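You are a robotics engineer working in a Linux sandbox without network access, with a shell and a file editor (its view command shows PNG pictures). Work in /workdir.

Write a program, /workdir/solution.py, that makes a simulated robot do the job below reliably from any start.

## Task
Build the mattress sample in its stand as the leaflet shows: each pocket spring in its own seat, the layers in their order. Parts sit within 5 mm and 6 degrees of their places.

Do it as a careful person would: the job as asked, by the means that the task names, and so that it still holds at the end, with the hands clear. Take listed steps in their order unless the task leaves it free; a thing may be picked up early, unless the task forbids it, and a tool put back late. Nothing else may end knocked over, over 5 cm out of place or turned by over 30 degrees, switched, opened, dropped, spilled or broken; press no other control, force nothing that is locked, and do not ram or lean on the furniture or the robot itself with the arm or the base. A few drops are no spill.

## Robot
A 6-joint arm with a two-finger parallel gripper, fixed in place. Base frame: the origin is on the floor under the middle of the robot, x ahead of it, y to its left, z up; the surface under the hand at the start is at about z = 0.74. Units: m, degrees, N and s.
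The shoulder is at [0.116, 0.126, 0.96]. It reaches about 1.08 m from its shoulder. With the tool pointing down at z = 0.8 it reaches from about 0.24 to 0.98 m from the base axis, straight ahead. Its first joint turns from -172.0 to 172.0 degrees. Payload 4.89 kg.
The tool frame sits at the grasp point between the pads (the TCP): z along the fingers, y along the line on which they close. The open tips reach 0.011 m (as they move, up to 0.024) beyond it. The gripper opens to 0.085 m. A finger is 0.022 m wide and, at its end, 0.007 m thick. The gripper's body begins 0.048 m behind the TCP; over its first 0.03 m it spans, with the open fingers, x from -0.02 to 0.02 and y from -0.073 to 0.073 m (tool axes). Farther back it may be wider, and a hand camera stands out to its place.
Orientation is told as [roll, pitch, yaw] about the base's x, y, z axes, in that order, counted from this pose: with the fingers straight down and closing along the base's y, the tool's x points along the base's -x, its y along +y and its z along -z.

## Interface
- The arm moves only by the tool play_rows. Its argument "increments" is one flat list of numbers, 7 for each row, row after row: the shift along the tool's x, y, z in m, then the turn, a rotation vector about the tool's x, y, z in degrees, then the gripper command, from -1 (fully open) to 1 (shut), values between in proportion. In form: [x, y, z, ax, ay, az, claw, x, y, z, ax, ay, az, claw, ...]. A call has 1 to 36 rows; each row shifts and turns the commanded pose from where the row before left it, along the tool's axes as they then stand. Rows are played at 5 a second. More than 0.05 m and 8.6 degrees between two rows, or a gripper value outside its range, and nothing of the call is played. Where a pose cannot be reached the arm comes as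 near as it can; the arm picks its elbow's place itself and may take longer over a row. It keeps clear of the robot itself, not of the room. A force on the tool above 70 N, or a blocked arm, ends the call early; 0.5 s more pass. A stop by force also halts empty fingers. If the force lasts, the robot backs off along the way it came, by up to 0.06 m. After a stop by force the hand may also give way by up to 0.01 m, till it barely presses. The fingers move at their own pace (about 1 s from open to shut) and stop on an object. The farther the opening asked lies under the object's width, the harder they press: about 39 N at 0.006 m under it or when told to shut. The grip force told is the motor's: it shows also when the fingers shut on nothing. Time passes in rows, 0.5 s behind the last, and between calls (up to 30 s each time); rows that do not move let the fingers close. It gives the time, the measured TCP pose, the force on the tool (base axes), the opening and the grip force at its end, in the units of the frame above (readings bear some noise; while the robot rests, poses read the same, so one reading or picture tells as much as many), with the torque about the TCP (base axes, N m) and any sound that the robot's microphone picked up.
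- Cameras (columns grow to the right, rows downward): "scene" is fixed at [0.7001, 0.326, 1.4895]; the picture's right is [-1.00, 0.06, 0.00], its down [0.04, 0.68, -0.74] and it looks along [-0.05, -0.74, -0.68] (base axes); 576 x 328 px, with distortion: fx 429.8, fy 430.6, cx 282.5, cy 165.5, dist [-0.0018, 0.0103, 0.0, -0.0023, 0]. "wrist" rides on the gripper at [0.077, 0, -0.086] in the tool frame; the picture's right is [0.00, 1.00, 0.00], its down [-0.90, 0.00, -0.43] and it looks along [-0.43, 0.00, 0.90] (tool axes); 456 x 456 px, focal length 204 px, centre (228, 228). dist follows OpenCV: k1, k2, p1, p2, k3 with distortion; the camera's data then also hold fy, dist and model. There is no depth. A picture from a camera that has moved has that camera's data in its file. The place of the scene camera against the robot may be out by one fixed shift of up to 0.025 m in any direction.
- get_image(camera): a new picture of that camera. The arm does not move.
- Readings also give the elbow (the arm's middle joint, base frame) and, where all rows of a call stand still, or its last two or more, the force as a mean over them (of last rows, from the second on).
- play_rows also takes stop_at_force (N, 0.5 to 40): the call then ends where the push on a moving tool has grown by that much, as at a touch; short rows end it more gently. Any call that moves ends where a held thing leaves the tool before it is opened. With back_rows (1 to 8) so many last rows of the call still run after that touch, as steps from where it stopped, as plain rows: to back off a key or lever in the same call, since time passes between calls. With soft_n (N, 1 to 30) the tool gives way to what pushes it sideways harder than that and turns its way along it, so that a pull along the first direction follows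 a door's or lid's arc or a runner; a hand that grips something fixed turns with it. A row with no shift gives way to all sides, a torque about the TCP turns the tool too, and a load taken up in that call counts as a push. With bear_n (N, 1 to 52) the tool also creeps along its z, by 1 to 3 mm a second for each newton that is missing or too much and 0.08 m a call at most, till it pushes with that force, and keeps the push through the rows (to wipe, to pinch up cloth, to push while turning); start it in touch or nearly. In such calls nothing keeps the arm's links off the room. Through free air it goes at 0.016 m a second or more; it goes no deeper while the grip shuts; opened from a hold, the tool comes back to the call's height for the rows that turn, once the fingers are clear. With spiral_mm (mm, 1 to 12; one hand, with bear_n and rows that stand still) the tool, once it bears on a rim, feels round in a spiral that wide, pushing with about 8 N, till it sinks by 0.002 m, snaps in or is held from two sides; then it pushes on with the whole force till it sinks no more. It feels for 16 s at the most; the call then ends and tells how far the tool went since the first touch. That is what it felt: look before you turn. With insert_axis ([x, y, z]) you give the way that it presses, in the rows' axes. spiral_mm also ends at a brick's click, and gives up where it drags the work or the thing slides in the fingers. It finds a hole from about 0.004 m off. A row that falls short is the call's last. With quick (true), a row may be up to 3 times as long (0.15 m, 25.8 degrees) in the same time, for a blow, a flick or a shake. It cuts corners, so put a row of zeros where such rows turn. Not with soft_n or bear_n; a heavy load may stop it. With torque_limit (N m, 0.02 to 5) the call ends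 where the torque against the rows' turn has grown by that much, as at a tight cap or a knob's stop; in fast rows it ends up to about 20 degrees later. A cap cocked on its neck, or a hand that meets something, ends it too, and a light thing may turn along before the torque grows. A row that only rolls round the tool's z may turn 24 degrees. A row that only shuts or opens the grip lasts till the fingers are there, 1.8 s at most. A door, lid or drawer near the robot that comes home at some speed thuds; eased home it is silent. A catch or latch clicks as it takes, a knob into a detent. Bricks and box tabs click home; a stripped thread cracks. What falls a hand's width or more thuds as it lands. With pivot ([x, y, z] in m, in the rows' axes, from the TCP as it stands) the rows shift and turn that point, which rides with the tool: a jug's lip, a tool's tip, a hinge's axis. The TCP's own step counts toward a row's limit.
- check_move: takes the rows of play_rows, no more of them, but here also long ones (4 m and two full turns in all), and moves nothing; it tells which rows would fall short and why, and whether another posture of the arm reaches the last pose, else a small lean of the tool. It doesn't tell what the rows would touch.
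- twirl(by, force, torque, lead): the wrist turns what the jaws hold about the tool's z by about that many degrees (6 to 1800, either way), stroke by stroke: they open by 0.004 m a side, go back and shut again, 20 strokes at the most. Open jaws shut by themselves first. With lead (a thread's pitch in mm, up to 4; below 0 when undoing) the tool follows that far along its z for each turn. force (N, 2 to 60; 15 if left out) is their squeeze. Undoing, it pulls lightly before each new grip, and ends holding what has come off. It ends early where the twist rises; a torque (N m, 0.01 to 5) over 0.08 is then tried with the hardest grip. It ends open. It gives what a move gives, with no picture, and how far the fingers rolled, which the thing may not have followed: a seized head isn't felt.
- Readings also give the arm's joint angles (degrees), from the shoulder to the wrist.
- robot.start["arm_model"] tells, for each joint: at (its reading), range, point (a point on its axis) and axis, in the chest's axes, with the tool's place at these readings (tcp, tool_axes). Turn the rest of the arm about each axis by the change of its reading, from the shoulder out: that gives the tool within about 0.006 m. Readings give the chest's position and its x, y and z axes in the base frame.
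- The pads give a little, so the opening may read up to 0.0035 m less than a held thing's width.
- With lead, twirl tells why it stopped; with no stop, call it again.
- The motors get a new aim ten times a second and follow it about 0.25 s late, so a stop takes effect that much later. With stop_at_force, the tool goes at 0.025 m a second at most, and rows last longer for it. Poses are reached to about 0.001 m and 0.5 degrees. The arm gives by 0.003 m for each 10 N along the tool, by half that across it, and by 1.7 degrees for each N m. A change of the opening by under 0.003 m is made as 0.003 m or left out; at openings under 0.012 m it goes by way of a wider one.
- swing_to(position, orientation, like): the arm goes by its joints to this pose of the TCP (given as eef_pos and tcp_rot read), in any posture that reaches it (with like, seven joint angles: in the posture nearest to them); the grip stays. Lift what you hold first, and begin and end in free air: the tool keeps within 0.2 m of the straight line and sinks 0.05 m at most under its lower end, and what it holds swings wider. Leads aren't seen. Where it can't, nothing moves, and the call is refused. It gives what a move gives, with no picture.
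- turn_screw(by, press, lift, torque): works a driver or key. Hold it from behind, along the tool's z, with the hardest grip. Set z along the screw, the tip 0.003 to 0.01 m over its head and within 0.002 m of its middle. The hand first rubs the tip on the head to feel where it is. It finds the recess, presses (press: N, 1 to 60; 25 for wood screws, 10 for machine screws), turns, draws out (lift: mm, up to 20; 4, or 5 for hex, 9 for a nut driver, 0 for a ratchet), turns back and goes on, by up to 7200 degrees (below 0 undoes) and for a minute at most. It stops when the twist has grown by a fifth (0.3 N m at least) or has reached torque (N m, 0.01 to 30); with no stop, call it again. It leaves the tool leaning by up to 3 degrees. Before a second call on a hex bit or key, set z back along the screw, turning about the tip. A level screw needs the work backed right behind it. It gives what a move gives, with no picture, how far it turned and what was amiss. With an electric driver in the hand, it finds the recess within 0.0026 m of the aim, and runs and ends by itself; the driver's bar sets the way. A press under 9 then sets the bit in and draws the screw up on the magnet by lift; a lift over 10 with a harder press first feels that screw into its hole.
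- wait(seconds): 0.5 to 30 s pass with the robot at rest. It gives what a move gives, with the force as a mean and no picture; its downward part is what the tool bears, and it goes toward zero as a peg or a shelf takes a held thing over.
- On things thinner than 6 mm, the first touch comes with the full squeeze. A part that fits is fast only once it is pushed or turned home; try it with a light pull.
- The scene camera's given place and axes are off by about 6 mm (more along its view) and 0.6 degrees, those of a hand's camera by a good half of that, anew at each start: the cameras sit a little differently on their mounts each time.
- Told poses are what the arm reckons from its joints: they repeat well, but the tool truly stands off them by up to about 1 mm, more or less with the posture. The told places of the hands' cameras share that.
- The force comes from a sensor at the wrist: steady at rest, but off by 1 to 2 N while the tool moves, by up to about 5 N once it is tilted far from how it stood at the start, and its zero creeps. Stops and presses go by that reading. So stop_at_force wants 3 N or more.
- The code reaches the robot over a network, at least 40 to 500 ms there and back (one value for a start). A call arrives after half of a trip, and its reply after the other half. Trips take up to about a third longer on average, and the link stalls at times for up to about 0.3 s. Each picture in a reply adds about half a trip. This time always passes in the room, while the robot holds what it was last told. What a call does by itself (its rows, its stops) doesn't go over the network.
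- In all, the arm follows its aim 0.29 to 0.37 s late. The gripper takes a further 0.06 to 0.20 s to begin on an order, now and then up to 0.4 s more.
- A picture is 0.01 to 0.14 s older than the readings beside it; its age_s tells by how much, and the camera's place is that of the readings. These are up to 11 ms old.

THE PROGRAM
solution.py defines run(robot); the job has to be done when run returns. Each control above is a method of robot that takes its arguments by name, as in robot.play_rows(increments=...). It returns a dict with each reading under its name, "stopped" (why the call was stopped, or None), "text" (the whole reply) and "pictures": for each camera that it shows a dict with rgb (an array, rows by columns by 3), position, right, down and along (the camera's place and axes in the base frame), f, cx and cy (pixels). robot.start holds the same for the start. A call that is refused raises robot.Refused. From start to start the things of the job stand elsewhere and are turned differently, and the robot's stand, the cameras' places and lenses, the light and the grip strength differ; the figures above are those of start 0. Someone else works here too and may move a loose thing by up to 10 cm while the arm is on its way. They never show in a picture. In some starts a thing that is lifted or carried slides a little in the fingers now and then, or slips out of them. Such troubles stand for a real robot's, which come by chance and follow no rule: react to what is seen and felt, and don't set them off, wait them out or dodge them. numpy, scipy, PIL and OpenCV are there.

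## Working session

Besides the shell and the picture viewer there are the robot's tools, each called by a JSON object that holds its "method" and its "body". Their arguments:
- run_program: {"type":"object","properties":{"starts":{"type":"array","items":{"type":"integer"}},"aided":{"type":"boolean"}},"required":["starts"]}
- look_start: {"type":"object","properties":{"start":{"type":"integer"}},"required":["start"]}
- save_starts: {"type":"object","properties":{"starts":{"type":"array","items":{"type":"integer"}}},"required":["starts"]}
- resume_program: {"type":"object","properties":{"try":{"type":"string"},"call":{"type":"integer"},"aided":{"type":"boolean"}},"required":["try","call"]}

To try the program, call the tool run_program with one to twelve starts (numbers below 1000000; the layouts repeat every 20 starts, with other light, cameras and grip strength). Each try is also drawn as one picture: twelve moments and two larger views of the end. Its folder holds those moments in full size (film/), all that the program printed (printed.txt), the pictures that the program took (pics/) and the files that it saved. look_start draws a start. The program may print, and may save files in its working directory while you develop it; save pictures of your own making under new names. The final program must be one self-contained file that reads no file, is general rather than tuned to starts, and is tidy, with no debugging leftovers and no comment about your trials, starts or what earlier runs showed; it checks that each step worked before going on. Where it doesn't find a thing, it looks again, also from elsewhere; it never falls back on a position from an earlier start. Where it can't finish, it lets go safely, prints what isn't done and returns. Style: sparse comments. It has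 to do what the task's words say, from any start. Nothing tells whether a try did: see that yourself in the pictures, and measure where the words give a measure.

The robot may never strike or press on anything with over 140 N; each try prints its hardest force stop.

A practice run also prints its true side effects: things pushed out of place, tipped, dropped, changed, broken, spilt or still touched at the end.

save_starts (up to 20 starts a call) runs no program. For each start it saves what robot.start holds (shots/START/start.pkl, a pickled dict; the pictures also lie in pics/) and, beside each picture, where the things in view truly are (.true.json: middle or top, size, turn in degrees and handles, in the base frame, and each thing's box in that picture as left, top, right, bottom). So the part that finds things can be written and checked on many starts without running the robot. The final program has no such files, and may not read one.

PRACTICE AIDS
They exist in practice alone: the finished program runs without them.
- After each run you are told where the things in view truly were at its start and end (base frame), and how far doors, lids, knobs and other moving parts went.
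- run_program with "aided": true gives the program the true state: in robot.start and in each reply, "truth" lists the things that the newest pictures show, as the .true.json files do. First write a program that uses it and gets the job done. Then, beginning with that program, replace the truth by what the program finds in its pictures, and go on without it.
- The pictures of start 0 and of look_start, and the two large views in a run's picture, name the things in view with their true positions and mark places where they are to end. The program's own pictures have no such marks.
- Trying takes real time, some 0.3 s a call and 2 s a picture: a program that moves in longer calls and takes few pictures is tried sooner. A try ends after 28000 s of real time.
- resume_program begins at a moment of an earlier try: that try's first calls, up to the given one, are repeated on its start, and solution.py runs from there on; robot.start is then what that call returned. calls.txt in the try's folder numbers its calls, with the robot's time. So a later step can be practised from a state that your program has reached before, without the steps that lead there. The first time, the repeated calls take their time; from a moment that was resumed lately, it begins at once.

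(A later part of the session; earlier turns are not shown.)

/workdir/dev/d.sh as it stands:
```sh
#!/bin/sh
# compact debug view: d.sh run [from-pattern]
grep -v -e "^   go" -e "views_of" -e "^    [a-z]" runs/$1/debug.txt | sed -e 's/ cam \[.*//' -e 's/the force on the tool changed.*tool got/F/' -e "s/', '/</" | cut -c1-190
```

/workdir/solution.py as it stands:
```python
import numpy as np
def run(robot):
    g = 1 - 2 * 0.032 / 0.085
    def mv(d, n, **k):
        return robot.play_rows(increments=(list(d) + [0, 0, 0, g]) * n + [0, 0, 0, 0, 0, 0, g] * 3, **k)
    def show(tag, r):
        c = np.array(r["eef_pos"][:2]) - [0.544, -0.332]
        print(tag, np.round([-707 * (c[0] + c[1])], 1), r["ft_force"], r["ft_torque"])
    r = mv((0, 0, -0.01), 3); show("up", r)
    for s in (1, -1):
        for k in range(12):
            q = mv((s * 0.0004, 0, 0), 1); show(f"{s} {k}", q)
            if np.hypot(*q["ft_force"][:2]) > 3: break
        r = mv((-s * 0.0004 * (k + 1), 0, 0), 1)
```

```bash
cd /workdir && dev/d.sh 010_start5 | grep -v -e "   find" | awk '/MOVE felt/{p=1} p' | head -34; echo; for s in 0 2 3 4 5 10 14; do dev/d.sh 010_start$s | grep -B3 -A2 "insert<transfer" | grep -e feel -e held | paste - - | sed -e 's/  */ /g' | awk '{print}' | grep -v ', 9[01]\.[0-9]\] yaw' | cut -c1-170; done
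```

```text
MOVE felt pad (2, 0) tool in part [0.0, 0.0, 19.2] lean 30
 pic 49 call 183 t 323.8 ['look<reach_next'] z 0.842 w 0.0725 f 0.0
   track felt pad True [296.7, 48.4, 6.7] yaw -89.3 tilt 0.1 0.93 err [-0.2, 0.6, -0.1] tilt 0
   track quilted top True [211.3, 58.3, 11.9] yaw -86.2 tilt 0.1 0.95 err [0.5, 1.5, 0.0] tilt 0
   feel [-1.7, -0.2, 0.2] [-0.02, 0.0, 0.22] [-2.1, 1.0, -0.4]
 pic 50 call 186 t 329.2 ['pick<transfer'] z 0.766 w 0.0725 f 0.0
   fingers 0.88
 pic 51 call 191 t 341.2 ['look<insert'] z 0.973 w 0.0365 f 16.7
   fingers 0.98
   held [-9.6, -0.4, 22.1] [0.1, -28.9, -0.1] at [2.6, 90.8, 207.8] yaw 179.7 tilt 1.1 err [0.5, 0.5, -4.4] tilt 0
   track blue spring True [24.6, 0.3, 89.2] yaw -143.9 tilt 0.1 0.90 err [-0.4, 0.9, 0.0] tilt 0
   track white spring True [81.7, 0.8, 89.1] yaw -78.4 tilt 0.1 0.92 err [-0.3, 0.3, 0.1] tilt 0
   stays True 0.62 exp 0.18
   feel [0.6, 0.1, -0.3] [0.24, -0.15, -0.05] [-1.1, -0.1, 0.6]
 pic 52 call 196 t 346.6 ['look<insert'] z 0.963 w 0.0365 f 17.2
   fingers 0.94
   held [-7.1, -1.2, 17.6] [0.2, -31.0, -0.6] at [0.3, 0.8, 202.9] yaw 179.7 tilt 2.3 err [0.1, 1.5, 0.7] tilt 1
   feel [0.8, 0.1, -0.2] [0.06, -0.4, 0.0] [-1.4, 0.3, 3.4]
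 pic 53 call 199 t 351.0 ['insert<transfer'] z 0.907 w 0.0365 f 16.6
   fingers 0.80
   held [-6.8, -0.3, 21.9] [0.2, -29.2, -0.3] at [3.0, -0.9, 144.1] yaw -179.7 tilt 1.4 err [1.9, 0.7, -3.1] tilt 0
PRINT The felt pad stopped 5 mm and 1 degrees off its place; lifting it again.
 pic 54 call 201 t 353.6 ['look<insert'] z 0.973 w 0.0365 f 16.9
   fingers 0.96
   held [-7.0, -0.9, 19.2] [0.2, -31.7, -0.5] at [1.7, -0.7, 212.1] yaw -179.8 tilt 1.0 err [1.4, 1.0, -1.1] tilt 0
   feel [0.1, -0.3, -0.6] [0.22, -0.01, -0.01] [-1.0, 0.1, 0.1]
 pic 55 call 204 t 356.4 ['look<insert'] z 0.959 w 0.0365 f 16.3
   fingers 0.96
   held [-6.1, -1.0, 17.7] [0.3, -32.1, -0.5] at [-0.1, 0.5, 199.6] yaw -179.9 tilt 0.4 err [0.6, 1.1, 1.4] tilt 1
   feel [0.8, -0.2, -0.2] [0.02, -0.32, -0.05] [-0.7, 0.3, 2.8]
 pic 56 call 207 t 360.8 ['insert<transfer'] z 0.907 w 0.0365 f 15.9
   fingers 0.90
   held [-8.1, -0.5, 21.2] [0.2, -30.9, -0.1] at [0.6, -0.2, 143.5] yaw -179.5 tilt 0.9 err [0.5, 0.4, -2.7] tilt 1
PRINT The felt pad stopped 5 mm and 1 degrees off its place; lifting it again.

 held [-0.1, -0.3, 12.7] [-0.2, 0.1, -0.1] at [-0.5, -0.4, 202.0] yaw -180.0 tilt 0.1 err [-0.0, 0.8, -0.3] tilt 0	 feel [0.3, 0.8, -1.6] [0.09, -0.03, -0.03] [0.7, -0.3,
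 held [-0.4, -0.3, 12.9] [-0.2, 0.1, -0.1] at [-0.0, -0.8, 34.5] yaw -179.9 tilt 0.1 err [-0.9, 0.3, 0.1] tilt 0	 feel [0.2, -0.0, -1.4] [0.13, 0.06, -0.06] [0.3, -0.1, 0
 feel [-0.3, 0.1, -0.9] [0.04, 0.06, -0.06] [0.1, -0.1, 0.4]	 held [-0.1, -0.3, 29.7] [-0.1, 0.3, 0.0] at [-27.2, -0.6, 89.8] yaw -179.9 tilt 0.2 err [0.2, 0.5, 0.4] tilt
 held [0.1, 0.0, 30.0] [-0.2, 0.3, 0.0] at [28.3, -0.4, 106.4] yaw -179.9 tilt 0.3 err [-0.1, 0.0, 0.0] tilt 0	 feel [-0.2, -0.3, -0.7] [-0.24, 0.13, -0.06] [0.3, -0.2, 1
 held [0.0, -0.1, 29.6] [-0.1, 0.5, 0.0] at [27.1, -0.1, 89.5] yaw -179.8 tilt 0.4 err [0.0, 0.3, 0.1] tilt 0	 held [0.0, 0.3, 30.1] [-0.5, 0.9, 0.0] at [80.7, -0.0, 105.
 feel [0.4, 0.2, -0.4] [-0.12, -0.05, 0.24] [0.7, -0.5, 1.8]	 held [-0.0, 1.1, 30.5] [-0.1, 0.7, -0.0] at [80.9, 0.6, 88.2] yaw -0.1 tilt 0.6 err [1.6, 1.0, -0.1] tilt 1
 held [-24.9, 0.5, 19.3] [-0.0, 0.3, -0.2] at [0.7, -0.3, 197.2] yaw 0.2 tilt 0.2 err [1.2, 0.8, -1.1] tilt 0	 feel [0.3, 0.1, 0.1] [-0.22, -0.17, -0.2] [1.1, 0.4, 0.3]
 held [-25.8, 0.4, 18.9] [-0.0, 0.1, -0.2] at [0.6, 0.2, 147.3] yaw 0.2 tilt 0.4 err [1.9, 0.6, -1.1] tilt 0	 held [-25.0, -0.1, 15.0] [-0.1, 0.8, 0.0] at [0.2, 0.5, 199.
 feel [-0.0, 0.9, -0.0] [-0.29, 0.02, -0.27] [1.1, -0.4, 0.6]	 held [-24.9, -0.0, 14.3] [-0.1, 0.6, -0.0] at [0.1, -1.2, 167.6] yaw -179.8 tilt 0.3 err [-0.8, -0.0, -1.7]
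 held [-25.2, -0.4, 16.2] [0.0, 2.8, -0.1] at [-0.8, -0.2, 204.4] yaw -179.9 tilt 0.1 err [0.2, 0.2, -1.0] tilt 0	 feel [0.5, -0.0, -0.4] [-0.09, 0.13, 0.37] [0.5, -0.8, 
 held [-25.4, -0.3, 16.4] [0.1, 2.7, -0.1] at [0.4, 0.1, 192.1] yaw 179.7 tilt 0.2 err [0.0, 0.5, -1.2] tilt 0	
 held [-1.6, -0.3, 16.8] [0.0, -0.1, 0.1] at [0.5, -0.4, 202.6] yaw 0.1 tilt 0.1 err [1.5, -0.2, -2.2] tilt 0	 feel [0.7, -0.5, -0.3] [0.0, -0.21, -0.1] [-0.1, 0.3, 1.1]
 held [-1.4, -0.6, 16.4] [0.0, 0.4, 0.0] at [-0.9, -0.8, 33.6] yaw 0.0 tilt 0.3 err [1.4, -0.6, -2.1] tilt 0	 held [-1.2, -0.5, 31.4] [-0.3, -0.1, 0.0] at [-81.4, -0.2, 1
 feel [-0.3, 0.1, -0.5] [-0.09, 0.11, 0.06] [-0.1, -0.2, 0.7]	 held [-1.5, -0.7, 31.4] [-0.7, -0.4, 0.0] at [-26.9, -0.5, 89.7] yaw -0.1 tilt 1.1 err [2.3, -0.3, -1.1] ti
 feel [0.2, -0.1, 0.1] [0.01, 0.13, -0.03] [-0.2, 0.4, 0.7]	 held [-1.8, -0.9, 30.9] [-0.8, -1.5, 0.0] at [25.7, -0.7, 89.8] yaw 0.0 tilt 0.7 err [1.9, -1.3, -1.0] tilt 1
 held [-27.2, 1.5, 20.1] [-0.0, 4.2, 0.5] at [0.0, -0.8, 199.0] yaw -180.0 tilt 0.1 err [0.4, -1.3, 0.3] tilt 4	 feel [-0.8, -0.2, -8.6] [0.03, -0.11, -0.04] [0.5, 0.8, -
 held [-26.6, 1.1, 23.3] [-0.0, 2.0, 0.2] at [0.3, 0.5, 152.5] yaw 179.7 tilt 2.4 err [0.6, -1.4, -1.3] tilt 2	 held [-27.3, 1.1, 23.4] [-0.0, 4.7, 0.1] at [-0.5, -0.5, 2
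 feel [-0.5, 0.1, -1.3] [0.03, 0.52, -0.12] [0.4, 0.1, 2.2]	 held [-26.7, 1.0, 25.1] [-0.1, 3.1, -0.0] at [0.3, -0.1, 146.2] yaw 180.0 tilt 1.0 err [0.6, -0.7, -2.5] tilt
 held [-26.5, -0.7, 17.7] [-0.0, 1.0, 0.1] at [0.1, 0.2, 201.9] yaw 0.1 tilt 0.7 err [1.2, -1.1, -3.8] tilt 0	 feel [-0.2, -0.0, -0.4] [-0.38, -0.02, 0.01] [-0.4, -0.4, 0
 held [-26.5, -0.3, 17.0] [-0.0, 0.8, 0.2] at [0.2, 0.4, 168.1] yaw 0.1 tilt 0.4 err [1.2, -0.8, -2.6] tilt 1	 held [-25.3, 1.3, 14.2] [0.1, -0.0, 0.2] at [-0.3, -0.5, 20
 feel [0.1, -0.8, -0.4] [0.07, 0.12, 0.09] [-0.1, -0.1, 0.4]	 held [-25.2, 1.2, 14.1] [0.2, -0.1, 0.2] at [0.1, 0.9, 192.5] yaw 179.9 tilt 0.1 err [0.5, -1.1, -2.3] tilt 
 feel [-1.5, -0.0, -0.6] [-0.18, -0.05, 0.31] [0.9, 0.3, 2.1]	 held [-1.2, -0.6, 16.0] [0.2, 0.7, 0.1] at [2.0, -0.3, 33.3] yaw -0.3 tilt 0.4 err [1.5, -0.3, -1.9] tilt 0
 held [-1.0, -0.7, 31.3] [0.6, -0.3, -0.0] at [-79.3, 0.7, 108.7] yaw -0.6 tilt 0.6 err [1.5, 0.0, -0.6] tilt 0	 feel [0.0, -0.5, -0.3] [-0.03, 0.03, 0.26] [0.3, 0.2, -0.
 held [-1.8, -0.7, 32.1] [-0.4, -1.3, -0.0] at [-25.3, 0.2, 89.8] yaw -0.4 tilt 1.6 err [2.4, 0.2, -1.4] tilt 0	 feel [0.3, 0.3, -0.4] [0.03, 0.05, 0.26] [0.0, -0.2, -0.1
 feel [-0.1, 0.5, -0.4] [-0.25, 0.17, -0.27] [0.1, -0.3, 1.2]	 held [-25.6, -0.7, 21.2] [0.1, 1.1, -0.0] at [-0.2, 0.6, 147.5] yaw 0.3 tilt 0.3 err [1.4, -0.0, -2.8] tilt
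 held [-24.7, 0.6, 18.0] [-0.2, 3.1, 0.0] at [0.3, -0.6, 200.0] yaw 179.8 tilt 2.3 err [-0.3, -0.5, -3.3] tilt 2	 feel [0.4, -0.2, -0.2] [0.2, 0.05, 0.05] [0.0, 0.4, -0.2
 held [-24.9, 0.4, 17.5] [-0.2, 3.1, 0.0] at [0.3, 0.5, 167.7] yaw 179.9 tilt 0.2 err [-0.3, -0.8, -2.6] tilt 0	 held [-40.6, -0.5, 19.3] [-0.1, 4.8, -0.0] at [0.3, -0.6,
 feel [-0.0, 0.8, -0.1] [-0.15, -0.13, 0.13] [0.3, -0.9, 0.0]	 held [-40.6, -0.2, 19.7] [-0.1, 4.8, -0.0] at [0.1, 1.1, 191.9] yaw -0.1 tilt 0.2 err [2.4, -0.2, -2.4] til
 feel [1.0, 0.4, -16.2] [0.02, -0.39, -0.13] [-0.4, -0.1, 0.3]	 held [-1.5, 0.2, 14.7] [-0.0, 7.8, -0.0] at [-0.3, 0.5, 49.7] yaw 0.1 tilt 7.1 err [1.5, 0.2, -0.1] tilt 7
 feel [-0.1, -0.3, -0.5] [0.14, 0.22, -0.07] [-1.1, -0.1, 1.7]	 held [19.7, -0.6, 15.7] [0.0, 0.1, 0.1] at [-0.2, 0.9, 33.6] yaw -179.9 tilt 0.2 err [-0.3, -0.3, -0.2] ti
 held [-0.9, -0.3, 30.7] [0.1, 0.1, -0.0] at [27.2, 0.6, 104.7] yaw -179.8 tilt 0.4 err [0.0, 0.5, -0.1] tilt 1	 feel [0.0, -0.2, -0.8] [0.11, 0.12, 0.27] [-0.2, 0.4, 0.8
 feel [0.1, -0.3, -0.5] [-0.08, 0.17, -0.23] [-0.2, 0.0, 0.5]	 held [-24.0, 0.3, 20.2] [-0.1, 0.8, 0.1] at [-0.5, -0.0, 148.0] yaw 0.3 tilt 0.5 err [-0.6, -0.3, -0.8] til
 held [-24.9, -0.4, 15.6] [-0.2, 0.9, 0.1] at [0.1, -0.8, 202.3] yaw 179.9 tilt 0.2 err [0.0, -0.1, -2.5] tilt 1	 feel [0.1, -0.4, 0.9] [0.23, -0.05, 0.25] [-0.6, -0.6, 1
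 held [-25.3, -0.2, 14.7] [-0.2, 0.9, 0.1] at [-0.4, 0.4, 167.0] yaw 179.8 tilt 0.2 err [-0.5, 0.1, -0.8] tilt 1	 held [-26.7, -0.1, 12.3] [0.1, 0.1, -0.0] at [-0.2, -0.6
 feel [0.1, -0.7, -0.4] [-0.13, 0.04, 0.08] [-0.7, -0.7, 1.2]	 held [-26.8, 0.2, 12.3] [0.1, 0.1, -0.0] at [-0.0, -0.4, 192.4] yaw -0.1 tilt 0.2 err [0.9, 0.3, -1.4] tilt
 feel [0.4, -0.3, -0.2] [-0.03, -0.24, -0.13] [0.2, 0.8, 0.9]	 held [0.4, -0.5, 20.7] [-0.0, 1.3, -0.1] at [-0.3, -0.5, 33.4] yaw 0.1 tilt 0.4 err [0.6, 0.0, 0.3] tilt 0
 held [0.4, -0.3, 29.0] [0.1, 0.6, 0.0] at [-80.5, 0.4, 106.0] yaw -179.8 tilt 0.8 err [0.2, 0.1, 0.8] tilt 0	 feel [0.5, -0.0, -2.4] [0.26, -0.09, -0.03] [0.5, -0.2, 0.8
 feel [0.2, -0.2, -1.5] [-0.03, -0.05, -0.03] [0.0, -0.3, 0.7]	 held [0.4, -0.1, 29.4] [0.1, -0.1, 0.0] at [-28.4, 0.2, 89.8] yaw -179.8 tilt 0.5 err [-0.6, -0.2, 0.6] ti
 feel [-0.5, -0.6, -0.9] [-0.17, -0.03, -0.02] [-0.1, 0.1, 1.0]	 held [6.2, 0.1, 29.6] [0.3, 15.4, -0.0] at [26.8, -0.2, 89.4] yaw 0.2 tilt 0.5 err [1.7, 0.4, 0.2] tilt 0
 held [-7.1, -1.2, 17.6] [0.2, -31.0, -0.6] at [0.3, 0.8, 202.9] yaw 179.7 tilt 2.3 err [0.1, 1.5, 0.7] tilt 1	 feel [0.8, 0.1, -0.2] [0.06, -0.4, 0.0] [-1.4, 0.3, 3.4]
 held [-6.8, -0.3, 21.9] [0.2, -29.2, -0.3] at [3.0, -0.9, 144.1] yaw -179.7 tilt 1.4 err [1.9, 0.7, -3.1] tilt 0	 held [-6.1, -1.0, 17.7] [0.3, -32.1, -0.5] at [-0.1, 0.
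 feel [0.8, -0.2, -0.2] [0.02, -0.32, -0.05] [-0.7, 0.3, 2.8]	 held [-8.1, -0.5, 21.2] [0.2, -30.9, -0.1] at [0.6, -0.2, 143.5] yaw -179.5 tilt 0.9 err [0.5, 0.4, -2.7] t
 held [-6.5, -1.1, 16.2] [0.3, -33.0, -0.6] at [-0.3, 0.1, 201.9] yaw 179.5 tilt 2.0 err [-0.6, 1.7, 2.7] tilt 0	 feel [0.9, 0.4, -2.0] [-0.04, -0.57, 0.16] [-1.6, 0.0, 1
 held [-6.5, -0.7, 22.2] [0.3, -30.6, -0.3] at [2.7, -0.9, 144.0] yaw -179.9 tilt 1.8 err [2.5, 0.8, -3.1] tilt 0	 held [-25.6, 0.1, 22.9] [0.1, 2.9, -0.1] at [-0.4, -0.8
 feel [0.5, 0.2, -0.2] [-0.04, 0.13, 0.02] [0.4, 0.2, 1.1]	 held [-25.6, 0.1, 22.8] [0.1, 2.8, -0.1] at [-0.5, 0.3, 147.2] yaw -0.0 tilt 0.0 err [0.4, -0.1, -1.0] tilt 1
 held [-24.1, 0.2, 16.0] [0.1, 1.0, 0.1] at [-0.3, 0.3, 200.8] yaw -0.2 tilt 0.3 err [0.4, -0.0, -1.4] tilt 1	 feel [-0.3, 0.2, 0.2] [-0.15, 0.07, -0.15] [0.5, 0.3, 1.0]
 held [-24.7, 0.0, 14.8] [0.1, 0.5, 0.0] at [0.8, 0.1, 168.0] yaw 0.1 tilt 0.4 err [0.7, -0.3, -0.2] tilt 1	 held [-8.8, -0.2, 14.2] [0.3, -29.2, -0.1] at [-0.0, 0.0, 204
 feel [-0.6, -0.2, -0.0] [0.11, -0.24, -0.15] [-1.6, 0.4, 0.8]	 held [-9.0, -0.2, 14.0] [0.3, -29.2, -0.1] at [-0.8, 0.3, 191.8] yaw -179.8 tilt 0.2 err [-1.0, -0.1, -1.4
 feel [-0.7, -0.6, -0.5] [-0.13, -0.07, -0.06] [-0.3, -0.1, 0.7]	 held [-0.4, 0.6, 17.8] [0.1, 0.5, 0.0] at [0.8, -0.4, 33.5] yaw 0.1 tilt 0.2 err [0.9, 0.9, -0.0] tilt 0
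 feel [0.6, -0.3, -0.5] [-0.05, 0.23, -0.03] [0.1, 0.2, 1.1]	 held [-0.9, 0.3, 29.6] [-1.2, 0.9, 0.0] at [-81.4, -1.7, 89.2] yaw 0.1 tilt 1.2 err [1.4, 0.3, 0.6] tilt 1
 feel [-0.1, -0.5, -1.6] [0.05, 0.0, -0.13] [0.6, 0.0, 0.5]	 held [-1.4, 0.8, 29.8] [0.6, -0.8, -0.0] at [29.0, -1.0, 89.7] yaw 0.2 tilt 1.9 err [1.5, 1.1, 0.1] tilt 1
 held [-27.0, 0.5, 20.2] [0.1, 0.2, 0.0] at [0.4, -1.2, 195.7] yaw -0.4 tilt 0.1 err [0.5, 0.3, -1.8] tilt 0	 feel [-0.6, 0.6, -0.1] [-0.14, 0.02, -0.09] [0.2, -0.3, 0.2]
 held [-27.1, 0.6, 20.3] [0.1, 0.3, 0.0] at [0.7, 0.7, 147.0] yaw 0.1 tilt 0.2 err [0.8, 0.7, -1.6] tilt 0	 held [-59.1, 1.2, 15.7] [-0.0, 1.1, 0.2] at [-1.2, -0.6, 200.4
 feel [0.1, 0.4, -0.3] [-0.03, 0.13, -0.05] [-0.2, 0.0, 0.9]	 held [-60.6, 0.8, 13.6] [-0.0, -0.4, 0.2] at [1.3, 0.0, 169.3] yaw 0.0 tilt 1.3 err [0.7, 0.7, -0.2] tilt 1
 held [-25.8, 0.6, 13.1] [-0.2, 0.4, 0.1] at [0.0, 0.1, 205.4] yaw 0.1 tilt 0.2 err [0.9, 0.8, -1.1] tilt 0	 feel [0.3, -1.1, 0.4] [0.03, 0.17, -0.08] [0.0, -0.1, 1.5]
 held [-25.5, 0.8, 13.2] [-0.2, 0.3, 0.1] at [-0.6, -0.9, 191.5] yaw 0.0 tilt 0.1 err [0.9, 0.5, -1.1] tilt 0	
 held [-0.8, -1.1, 15.7] [-0.2, 0.4, 0.0] at [1.1, 0.3, 202.8] yaw -179.9 tilt 0.1 err [-0.2, 1.3, -1.7] tilt 0	 feel [-2.1, 0.5, -0.0] [0.11, 0.27, -0.05] [0.0, -0.5, 2.
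 held [-0.5, -1.0, 15.3] [-0.2, 0.5, -0.0] at [-1.7, -0.6, 33.4] yaw 180.0 tilt 0.4 err [-0.8, 1.3, -1.0] tilt 0	 held [-0.2, -0.8, 31.0] [0.1, 0.8, 0.0] at [-81.6, -0.2,
 feel [0.1, 0.4, 0.3] [0.01, -0.33, -0.14] [-0.5, -0.1, 1.3]	 held [-0.3, -1.0, 30.9] [0.1, 0.8, 0.0] at [-82.6, -1.2, 89.3] yaw -179.9 tilt 0.3 err [-0.8, 0.7, -1.2] til
 held [-0.6, -0.9, 30.7] [-0.0, 0.7, 0.0] at [-27.9, -0.9, 106.3] yaw -180.0 tilt 0.5 err [-0.1, 1.0, -0.2] tilt 1	 feel [-0.6, -0.6, -0.5] [0.23, -0.1, -0.04] [-0.8, -0.
 held [-0.9, -1.1, 30.8] [0.0, 0.6, -0.0] at [-29.2, -0.0, 89.8] yaw -180.0 tilt 0.3 err [-0.4, 0.9, -0.6] tilt 1	 held [-0.5, -1.1, 31.0] [0.1, 0.2, 0.0] at [25.0, -1.2,
 feel [0.2, 0.6, -0.1] [-0.08, -0.07, -0.04] [-0.2, -0.1, 0.8]	 held [-0.4, -1.2, 30.9] [0.0, 0.3, 0.0] at [26.1, -1.5, 89.5] yaw -180.0 tilt 0.0 err [-1.1, 1.4, -0.8] ti
 held [-7.6, -1.3, 29.1] [-0.1, -14.6, -0.0] at [80.3, -0.8, 105.9] yaw 179.9 tilt 0.2 err [0.1, 1.1, -0.4] tilt 0	 feel [0.9, -0.3, -0.1] [0.03, -0.11, -0.39] [-0.1, 0.4
 held [-8.1, -1.3, 29.0] [-0.1, -14.7, -0.0] at [80.1, -0.7, 89.7] yaw -179.6 tilt 0.2 err [-0.1, 1.2, -0.7] tilt 0	 held [2.4, -0.5, 20.5] [-0.1, 15.7, -0.2] at [-0.9, 0
 feel [-10.4, -0.2, -37.0] [-0.11, -0.35, 0.08] [-0.2, -1.5, -0.8]	 held [0.8, -0.4, 20.2] [-0.2, 15.5, -0.2] at [-1.6, 0.1, 186.1] yaw -180.0 tilt 0.6 err [-2.8, 0.1, 1.
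 held [1.7, -1.2, 22.1] [-0.1, 15.3, -0.1] at [0.2, -0.6, 198.8] yaw -179.8 tilt 0.2 err [-3.0, 0.5, -0.6] tilt 0	 feel [-10.5, -0.5, -34.5] [-0.1, 0.18, 0.12] [-0.1, -0.
 held [0.2, -0.4, 19.2] [-0.0, 15.9, 0.2] at [-1.6, -0.3, 186.2] yaw -179.8 tilt 0.7 err [-3.9, -0.3, 2.8] tilt 2	 held [-1.3, -1.0, 23.2] [-0.1, 17.0, -0.1] at [-0.7, -0
 feel [-5.0, -0.6, -18.6] [-0.05, 0.44, 0.24] [-0.7, -1.3, -0.3]	 held [1.4, -1.2, 22.0] [-0.2, 27.1, -0.1] at [3.8, 0.8, 166.6] yaw 179.8 tilt 10.5 err [-3.5, 0.8, -1.8]
 held [-26.2, 0.3, 21.1] [-0.4, 0.9, -0.0] at [1.9, -0.4, 199.5] yaw -0.0 tilt 0.2 err [0.6, -0.4, -2.1] tilt 1	 feel [-0.0, -0.0, -0.6] [-0.09, 0.04, 0.01] [-2.0, -0.8, 
 held [-25.5, 0.4, 22.4] [-0.4, 0.7, -0.0] at [-0.7, 0.1, 146.3] yaw 0.0 tilt 0.2 err [0.0, 0.1, -3.3] tilt 1	 held [-26.5, -0.9, 17.3] [0.2, 0.8, 0.1] at [-0.3, 0.2, 201
 feel [-0.2, -0.1, -0.2] [-0.07, 0.09, -0.23] [0.2, -0.5, 0.0]	 held [-26.3, -1.0, 16.3] [0.2, 0.8, 0.0] at [0.0, 0.1, 168.1] yaw -179.8 tilt 0.1 err [-1.2, 1.1, -2.5] ti
 held [-10.8, -0.9, 11.8] [-0.0, -44.1, 0.2] at [-0.0, -0.2, 205.3] yaw -179.9 tilt 0.0 err [-0.3, 0.8, -3.3] tilt 1	 feel [-0.5, -0.6, -0.1] [-0.01, 0.13, -0.04] [0.3, 1
 held [-11.0, -0.9, 12.0] [-0.0, -44.0, 0.2] at [-0.4, 0.6, 191.5] yaw -179.9 tilt 0.2 err [0.4, 0.6, -3.1] tilt 1	
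```

```bash
cd /workdir && ls && wc -l src/*.py && cat build.sh && cat src/a_shapes.py
```

```text
__pycache__
build.sh
dev
pics
runs
shots
solution.py
src
start0
  314 src/a_shapes.py
  254 src/b_vision.py
  188 src/c_world.py
  101 src/d_arm.py
  205 src/e_plan.py
  307 src/f_job.py
   72 src/z_debug.py
 1441 total
#!/bin/sh
cd /workdir
if [ "$1" = dev ]; then cat src/[a-z]_*.py > solution.py; else cat src/[a-y]_*.py > solution.py; fi
python3 -m py_compile solution.py && wc -l solution.py
"""Builds the mattress sample: base foam, four pocket springs, felt, latex, quilted top.

Poses are 4x4 matrices in the base frame. Things are found by colour, measured by
fitting their outlines to wrist pictures, and moved along collision-checked paths.
"""
from copy import copy
from functools import lru_cache
from itertools import islice, product

import cv2
import numpy as np
from scipy.spatial.transform import Rotation

TABLE = 0.74
BOARD = 0.022
RIM = 0.182
SEATS = (-0.081, -0.027, 0.027, 0.081)
SEAT_DEPTH = 0.006
OPEN, READY, SHUT = 0.085, 0.072, 0.032
DOWN = np.diag([-1.0, 1.0, -1.0, 1.0])
STEP, HOLE, SEAM, RIDGE, CONTOUR = range(5)
UP = ([0, 0, 1], [0, 0, 1])


# ---------------------------------------------------------------- geometry

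def pose(xyz=(0, 0, 0), yaw=0.0, pitch=0.0, roll=0.0):
    T = np.eye(4)
    T[:3, :3] = Rotation.from_euler("xyz", [roll, pitch, yaw], degrees=True).as_matrix()
    T[:3, 3] = xyz
    return T


def inverse(T):
    return np.linalg.inv(T)


def apply(T, points):
    return points @ np.swapaxes(T[..., :3, :3], -1, -2) + T[..., None, :3, 3]


def shifted(T, by):
    T = T.copy()
    T[..., :3, 3] += by
    return T


def from_twist(twist):
    T = np.zeros(twist.shape[:-1] + (4, 4)) + np.eye(4)
    T[..., :3, :3] = Rotation.from_rotvec(twist[..., 3:]).as_matrix()
    T[..., :3, 3] = twist[..., :3]
    return T


def to_twist(T):
    return np.r_[T[:3, 3], Rotation.from_matrix(T[:3, :3]).as_rotvec()]


def raised(T, by):
    return shifted(T, (0, 0, by))


def unit(v):
    return v / np.maximum(np.linalg.norm(v, axis=-1, keepdims=True), 1e-9)


def wrap(angle):
    return (angle + 180) % 360 - 180


def heading(T):
    return np.degrees(np.arctan2(T[1, 0], T[0, 0]))


def tilt(T):
    return np.degrees(np.arccos(np.clip(T[2, 2], -1, 1)))


def apart(A, B):
    return np.linalg.norm(A[:3, 3] - B[:3, 3])


def turn_between(A, B):
    return np.degrees(np.arccos(np.clip(((A[:3, :3] * B[:3, :3]).sum() - 1) / 2, -1, 1)))


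def between(a, b, count):
    """Poses on the straight way from a to b, without a."""
    share = np.arange(1, count + 1)[:, None] / count
    T = a @ from_twist(share * np.r_[0, 0, 0, to_twist(inverse(a) @ b)[3:]])
    T[:, :3, 3] = a[:3, 3] + share * (b - a)[:3, 3]
    return T


def grid(*axes):
    return np.stack(np.meshgrid(*axes, indexing="ij"), -1).reshape(-1, len(axes))


def ring(radius, z, count, x=0.0, y=0.0):
    a = np.arange(count) * 2 * np.pi / count
    return np.c_[x + radius * np.cos(a), y + radius * np.sin(a), np.full(count, z)]


def ramp(v, low, high):
    return np.clip((v - low) / (high - low), 0, 1)


class Solid:
    """A box whose upright edges may be rounded."""

    def __init__(self, T, half, rounding=0.0):
        self.T, self.half, self.rounding = T, np.asarray(half, float), rounding
        self.extent = np.abs(T[:3, :3]) @ self.half

    @classmethod
    def between(cls, a, b, rounding=0.0):
        a, b = np.array(a), np.array(b)
        return cls(pose((a + b) / 2), np.abs(b - a) / 2, rounding)

    def moved(self, T):
        return Solid(T @ self.T, self.half, self.rounding)

    def distance(self, points):
        q = np.abs((points - self.T[:3, 3]) @ self.T[:3, :3]) - self.half
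        x, y, z = q[..., 0] + self.rounding, q[..., 1] + self.rounding, q[..., 2]
        plan = np.hypot(np.maximum(x, 0), np.maximum(y, 0)) + np.minimum(np.maximum(x, y), 0) - self.rounding
        return np.hypot(np.maximum(plan, 0), np.maximum(z, 0)) + np.minimum(np.maximum(plan, z), 0)

    def depth(self, eye, rays):
        """Where rays from the eye enter the solid; infinite where they miss."""
        origin = (eye - self.T[:3, 3]) @ self.T[:3, :3]
        along = rays @ self.T[:3, :3] + 1e-9
        half = self.half - [0.1 * self.rounding, 0.1 * self.rounding, 0]
        a, b = (-half - origin) / along, (half - origin) / along
        enter, leave = np.minimum(a, b).max(-1), np.maximum(a, b).min(-1)
        return np.where((enter < leave) & (leave > 0), enter, np.inf)

    def surface(self, step):
        axes = [np.linspace(-h, h, max(2, int(np.ceil(2 * h / step)) + 1)) for h in self.half]
        points = grid(*axes)
        points = points[(np.abs(points) > self.half - 1e-6).any(1)]
        if self.rounding:
            core = self.half[:2] - self.rounding
            centre = np.clip(points[:, :2], -core, core)
            out = points[:, :2] - centre
            points[:, :2] = centre + unit(out) * np.minimum(np.linalg.norm(out, axis=1), self.rounding)[:, None]
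        return apply(self.T, points)


def clearance(points, solids, least=0.04):
    """The least distance from the points to the solids, where it lies under the given one."""
    points = points.reshape(-1, 3)
    low, high = points.min(0) - least, points.max(0) + least
    for solid in solids:
        centre = solid.T[:3, 3]
        if (centre + solid.extent > low).all() and (centre - solid.extent < high).all():
            near = points[(np.abs(points - centre) < solid.extent + max(least, 0)).all(1)]
            least = solid.distance(near).min(initial=least)
    return least


# ---------------------------------------------------------------- shapes

def edge(a, b, faces, kind=STEP, step=0.007):
    """Samples of a straight edge: point, tangent, the two face normals, kind."""
    a, b = np.array(a, float), np.array(b, float)
    count = max(2, round(np.linalg.norm(b - a) / step))
    points = a + (np.arange(count)[:, None] + 0.5) / count * (b - a)
    return np.c_[points, np.tile(np.r_[unit(b - a), faces[0], faces[1], kind], (count, 1))]


def box_edges(half, centre=(0, 0, 0)):
    axes, rows = np.eye(3), []
    for k, s, t in product(range(3), (-1, 1), (-1, 1)):
        u, v = s * axes[(k + 1) % 3], t * axes[(k + 2) % 3]
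        ends = centre + (u + v - axes[k]) * half, centre + (u + v + axes[k]) * half
        rows.append(edge(*ends, (u, v), step=(0.009, 0.004, 0.008)[k]))
    return np.vstack(rows)


def hole(x, y, z, radius, count):
    out = ring(1.0, 0.0, count)
    return np.c_[out * radius + [x, y, z], np.cross([0, 0, 1], out), np.tile([0, 0, 1, 0, 0, 1, HOLE], (count, 1))]


class Faceted:
    round = False
    one_sided = False

    def __init__(self, edges, solids):
        self.edges, self.solids = edges, solids

    def outline(self, view, T):
        """Visible edge samples in the shape's frame: points, tangents, kinds."""
        e, eye = self.edges, apply(inverse(T), view.eye[None])[0]
        sight = unit(eye - e[:, :3])
        facing = np.sort([(sight * e[:, 6:9]).sum(1), (sight * e[:, 9:12]).sum(1)], axis=0)
        seen = (facing[1] > 0.05) & ((facing[0] < 0) | (e[:, 12] != CONTOUR))
        for solid in self.solids[1:]:
            seen &= solid.depth(eye, e[:, :3] - eye) > 0.97
        return e[seen, :3], e[seen, 3:6], e[seen, 12].astype(int)


class Layer(Faceted):
    width = 0.056

    def __init__(self, name, colour, height, marks=(), bevel=0.0008):
        self.name, self.colour, self.height, self.one_sided = name, colour, height, bool(marks)
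        half = np.array([0.128, self.width / 2, height / 2])
        super().__init__(np.vstack([box_edges(half - [0, 0, bevel]), *marks]), [Solid(pose(), half)])
        self.hull = self.solids[0].surface(0.02)
        self.inside = grid(np.linspace(-0.118, 0.118, 9), (-0.019, 0.019), (height / 2 - 0.004,))
        self.around = np.r_[grid(np.linspace(-0.11, 0.11, 5), (-0.043, 0.043), (0,)), grid((-0.143, 0.143), (-0.015, 0.015), (0,))]

    def squeezed(self, opening):
        """Soft layers narrow to the fingers' opening."""
        shape = copy(self)
        shape.edges = self.edges.copy()
        shape.edges[:, [1, 4]] *= min(opening / self.width, 1)
        return shape


class Spring:
    round = True
    one_sided = False
    width = 0.051
    height = 0.1

    def __init__(self, colour):
        self.name, self.colour = colour + " spring", colour
        self.solids = [Solid(pose(), (0.0255, 0.0255, 0.05), 0.0255)]
        levels = np.linspace(-0.0485, 0.0485, 9)
        profile = [(0.0257 - 0.0048 * (z / 0.05) ** 2, z) for z in levels] + [(0.0195, -0.05), (0.0195, 0.05)]
        self.skin = np.vstack([ring(r, z, 48) for r, z in profile])
        self.hull = self.skin[::4]
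        self.inside = np.vstack([ring(0.014, z, 4) for z in (-0.038, -0.012, 0.015)] + [ring(0.014, 0.045, 6)])
        self.around = np.vstack([ring(0.036, z, 7) for z in (-0.02, 0.045)])

    def squeezed(self, opening):
        return self

    def outline(self, view, T):
        """The silhouette, sampled evenly in the picture."""
        uv = view.project(apply(T, self.skin))[0].astype(np.float32)
        order = cv2.convexHull(uv, returnPoints=False)[:, 0]
        order = np.r_[order, order[0]]
        run = np.r_[0, np.cumsum(np.linalg.norm(np.diff(uv[order], axis=0), axis=1))]
        at = np.linspace(0, run[-1], 64, endpoint=False)
        points = np.stack([np.interp(at, run, c) for c in self.skin[order].T], 1)
        return points, unit(np.roll(points, -1, 0) - np.roll(points, 1, 0)), np.full(len(points), STEP)


def stand_shape():
    half = np.array([0.155, 0.055, BOARD / 2])
    edges = [box_edges(half - [0, 0, 0.0008], np.array([0, 0, BOARD / 2 + 0.0003]))]
    solids = [Solid(pose((0, 0, BOARD / 2)), half)]
    for s in (-1, 1):
        edges.append(edge((s * 0.132, -0.031, RIM), (s * 0.132, 0.031, RIM), UP, RIDGE, 0.004))
        edges += [edge((s * 0.121, t * 0.032, RIM), (s * 0.13, t * 0.032, RIM), UP, RIDGE, 0.003) for t in (-1, 1)]
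        edges += [edge((s * x, t * 0.033, 0.06), (s * x, t * 0.033, RIM), ([s * side, 0, 0], [0, t, 0]), CONTOUR, 0.01)
                  for t in (-1, 1) for x, side in ((0.133, 1), (0.119, -1))]
        solids.append(Solid.between((s * 0.131, -0.033, BOARD), (s * 0.133, 0.033, RIM)))
        solids += [Solid.between((s * 0.119, t * 0.031, BOARD), (s * 0.133, t * 0.033, RIM)) for t in (-1, 1)]
    shape = Faceted(np.vstack(edges), solids)
    shape.colour = "wood"
    shape.inside = np.r_[grid(np.linspace(-0.14, 0.14, 9), (-0.043, 0.043), (BOARD,)), grid((-0.06, 0, 0.06), (0,), (BOARD,))]
    shape.around = np.r_[grid(np.linspace(-0.13, 0.13, 5), (-0.08, 0.08), (BOARD,)), grid((-0.18, 0.18), (-0.03, 0.03), (BOARD,))]
    return shape


def leaflet_shape():
    """The sheet leans back from the middle of its lower edge, the origin."""
    lean = pose((0, 0, 0.005), roll=-30)
    front = lean[:3, :3] @ [0, -1, 0]
    corners = apply(lean, np.array([[-0.21, 0, 0], [0.21, 0, 0], [0.21, 0, 0.297], [-0.21, 0, 0.297]]))
    edges = [edge(corners[i - 1], corners[i], (front, front), step=0.015) for i in range(4)]
    shape = Faceted(np.vstack(edges), [Solid.between((-0.21, 0, 0), (0.21, 0.09, 0.297)).moved(lean)])
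    shape.colour = "print"
    shape.inside = apply(lean, grid(np.linspace(-0.185, 0.185, 7), (0,), (0.03, 0.08, 0.15)))
    shape.around = np.r_[grid(np.linspace(-0.2, 0.2, 7), (-0.04,), (0,)), apply(lean, grid((-0.25, 0.25), (0,), (0.02, 0.05, 0.08)))]
    return shape


FOAM = Layer("base foam", "slate", 0.024, [hole(x, 0, 0.012, 0.0237, 16) for x in SEATS])
FELT = Layer("felt pad", "green", 0.016)
LATEX = Layer("latex layer", "yellow", 0.024)
QUILT = Layer("quilted top", "white", 0.026, bevel=0.0038, marks=[
    edge((x - 0.036, -s * 0.0236, 0.01), (x + 0.036, s * 0.0236, 0.01), UP, SEAM, 0.012)
    for x in (-0.0853, 0, 0.0853) for s in (-1, 1)])
BLUE, WHITE = Spring("blue"), Spring("white")
STAND, LEAFLET = stand_shape(), leaflet_shape()


def tip_travel(opening):
    """How much further the fingertips reach than when fully open."""
    return np.sqrt(0.0572 ** 2 - (opening / 2 - 0.005) ** 2) - 0.0432


def hand_solids(opening):
    """The gripper, its camera and the last arm link in the tool frame."""
    y, out = opening / 2, tip_travel(opening)
    knuckle = max(0.0665, 0.0305 + y)
    solids = [Solid.between((-0.02, -0.036, -0.08), (0.02, 0.036, -0.05)),
              Solid.between((-0.039, -0.039, -0.29), (0.039, 0.039, -0.078), 0.039),
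              Solid.between((-0.055, -0.019, -0.112), (-0.03, 0.019, -0.077)),
              Solid.between((0.035, -0.008, -0.128), (0.08, 0.008, -0.102)),
              Solid.between((0.066, -0.015, -0.118), (0.101, 0.015, -0.087))]
    for s in (-1, 1):
        solids += [Solid.between((-0.011, s * y, -0.028 + out), (0.011, s * (y + 0.0075), 0.011 + out)),
                   Solid.between((-0.014, s * (y + 0.001), -0.04 + out), (0.014, s * (y + 0.016), -0.025 + out)),
                   Solid.between((-0.02, s * (y - 0.004), -0.06), (0.02, s * (y + 0.02), -0.031 + out)),
                   Solid.between((-0.014, s * y, -0.06), (0.014, s * (y + 0.031), -0.033 + out)),
                   Solid.between((-0.02, s * 0.02, -0.095), (0.02, s * knuckle, -0.053))]
    return solids
```

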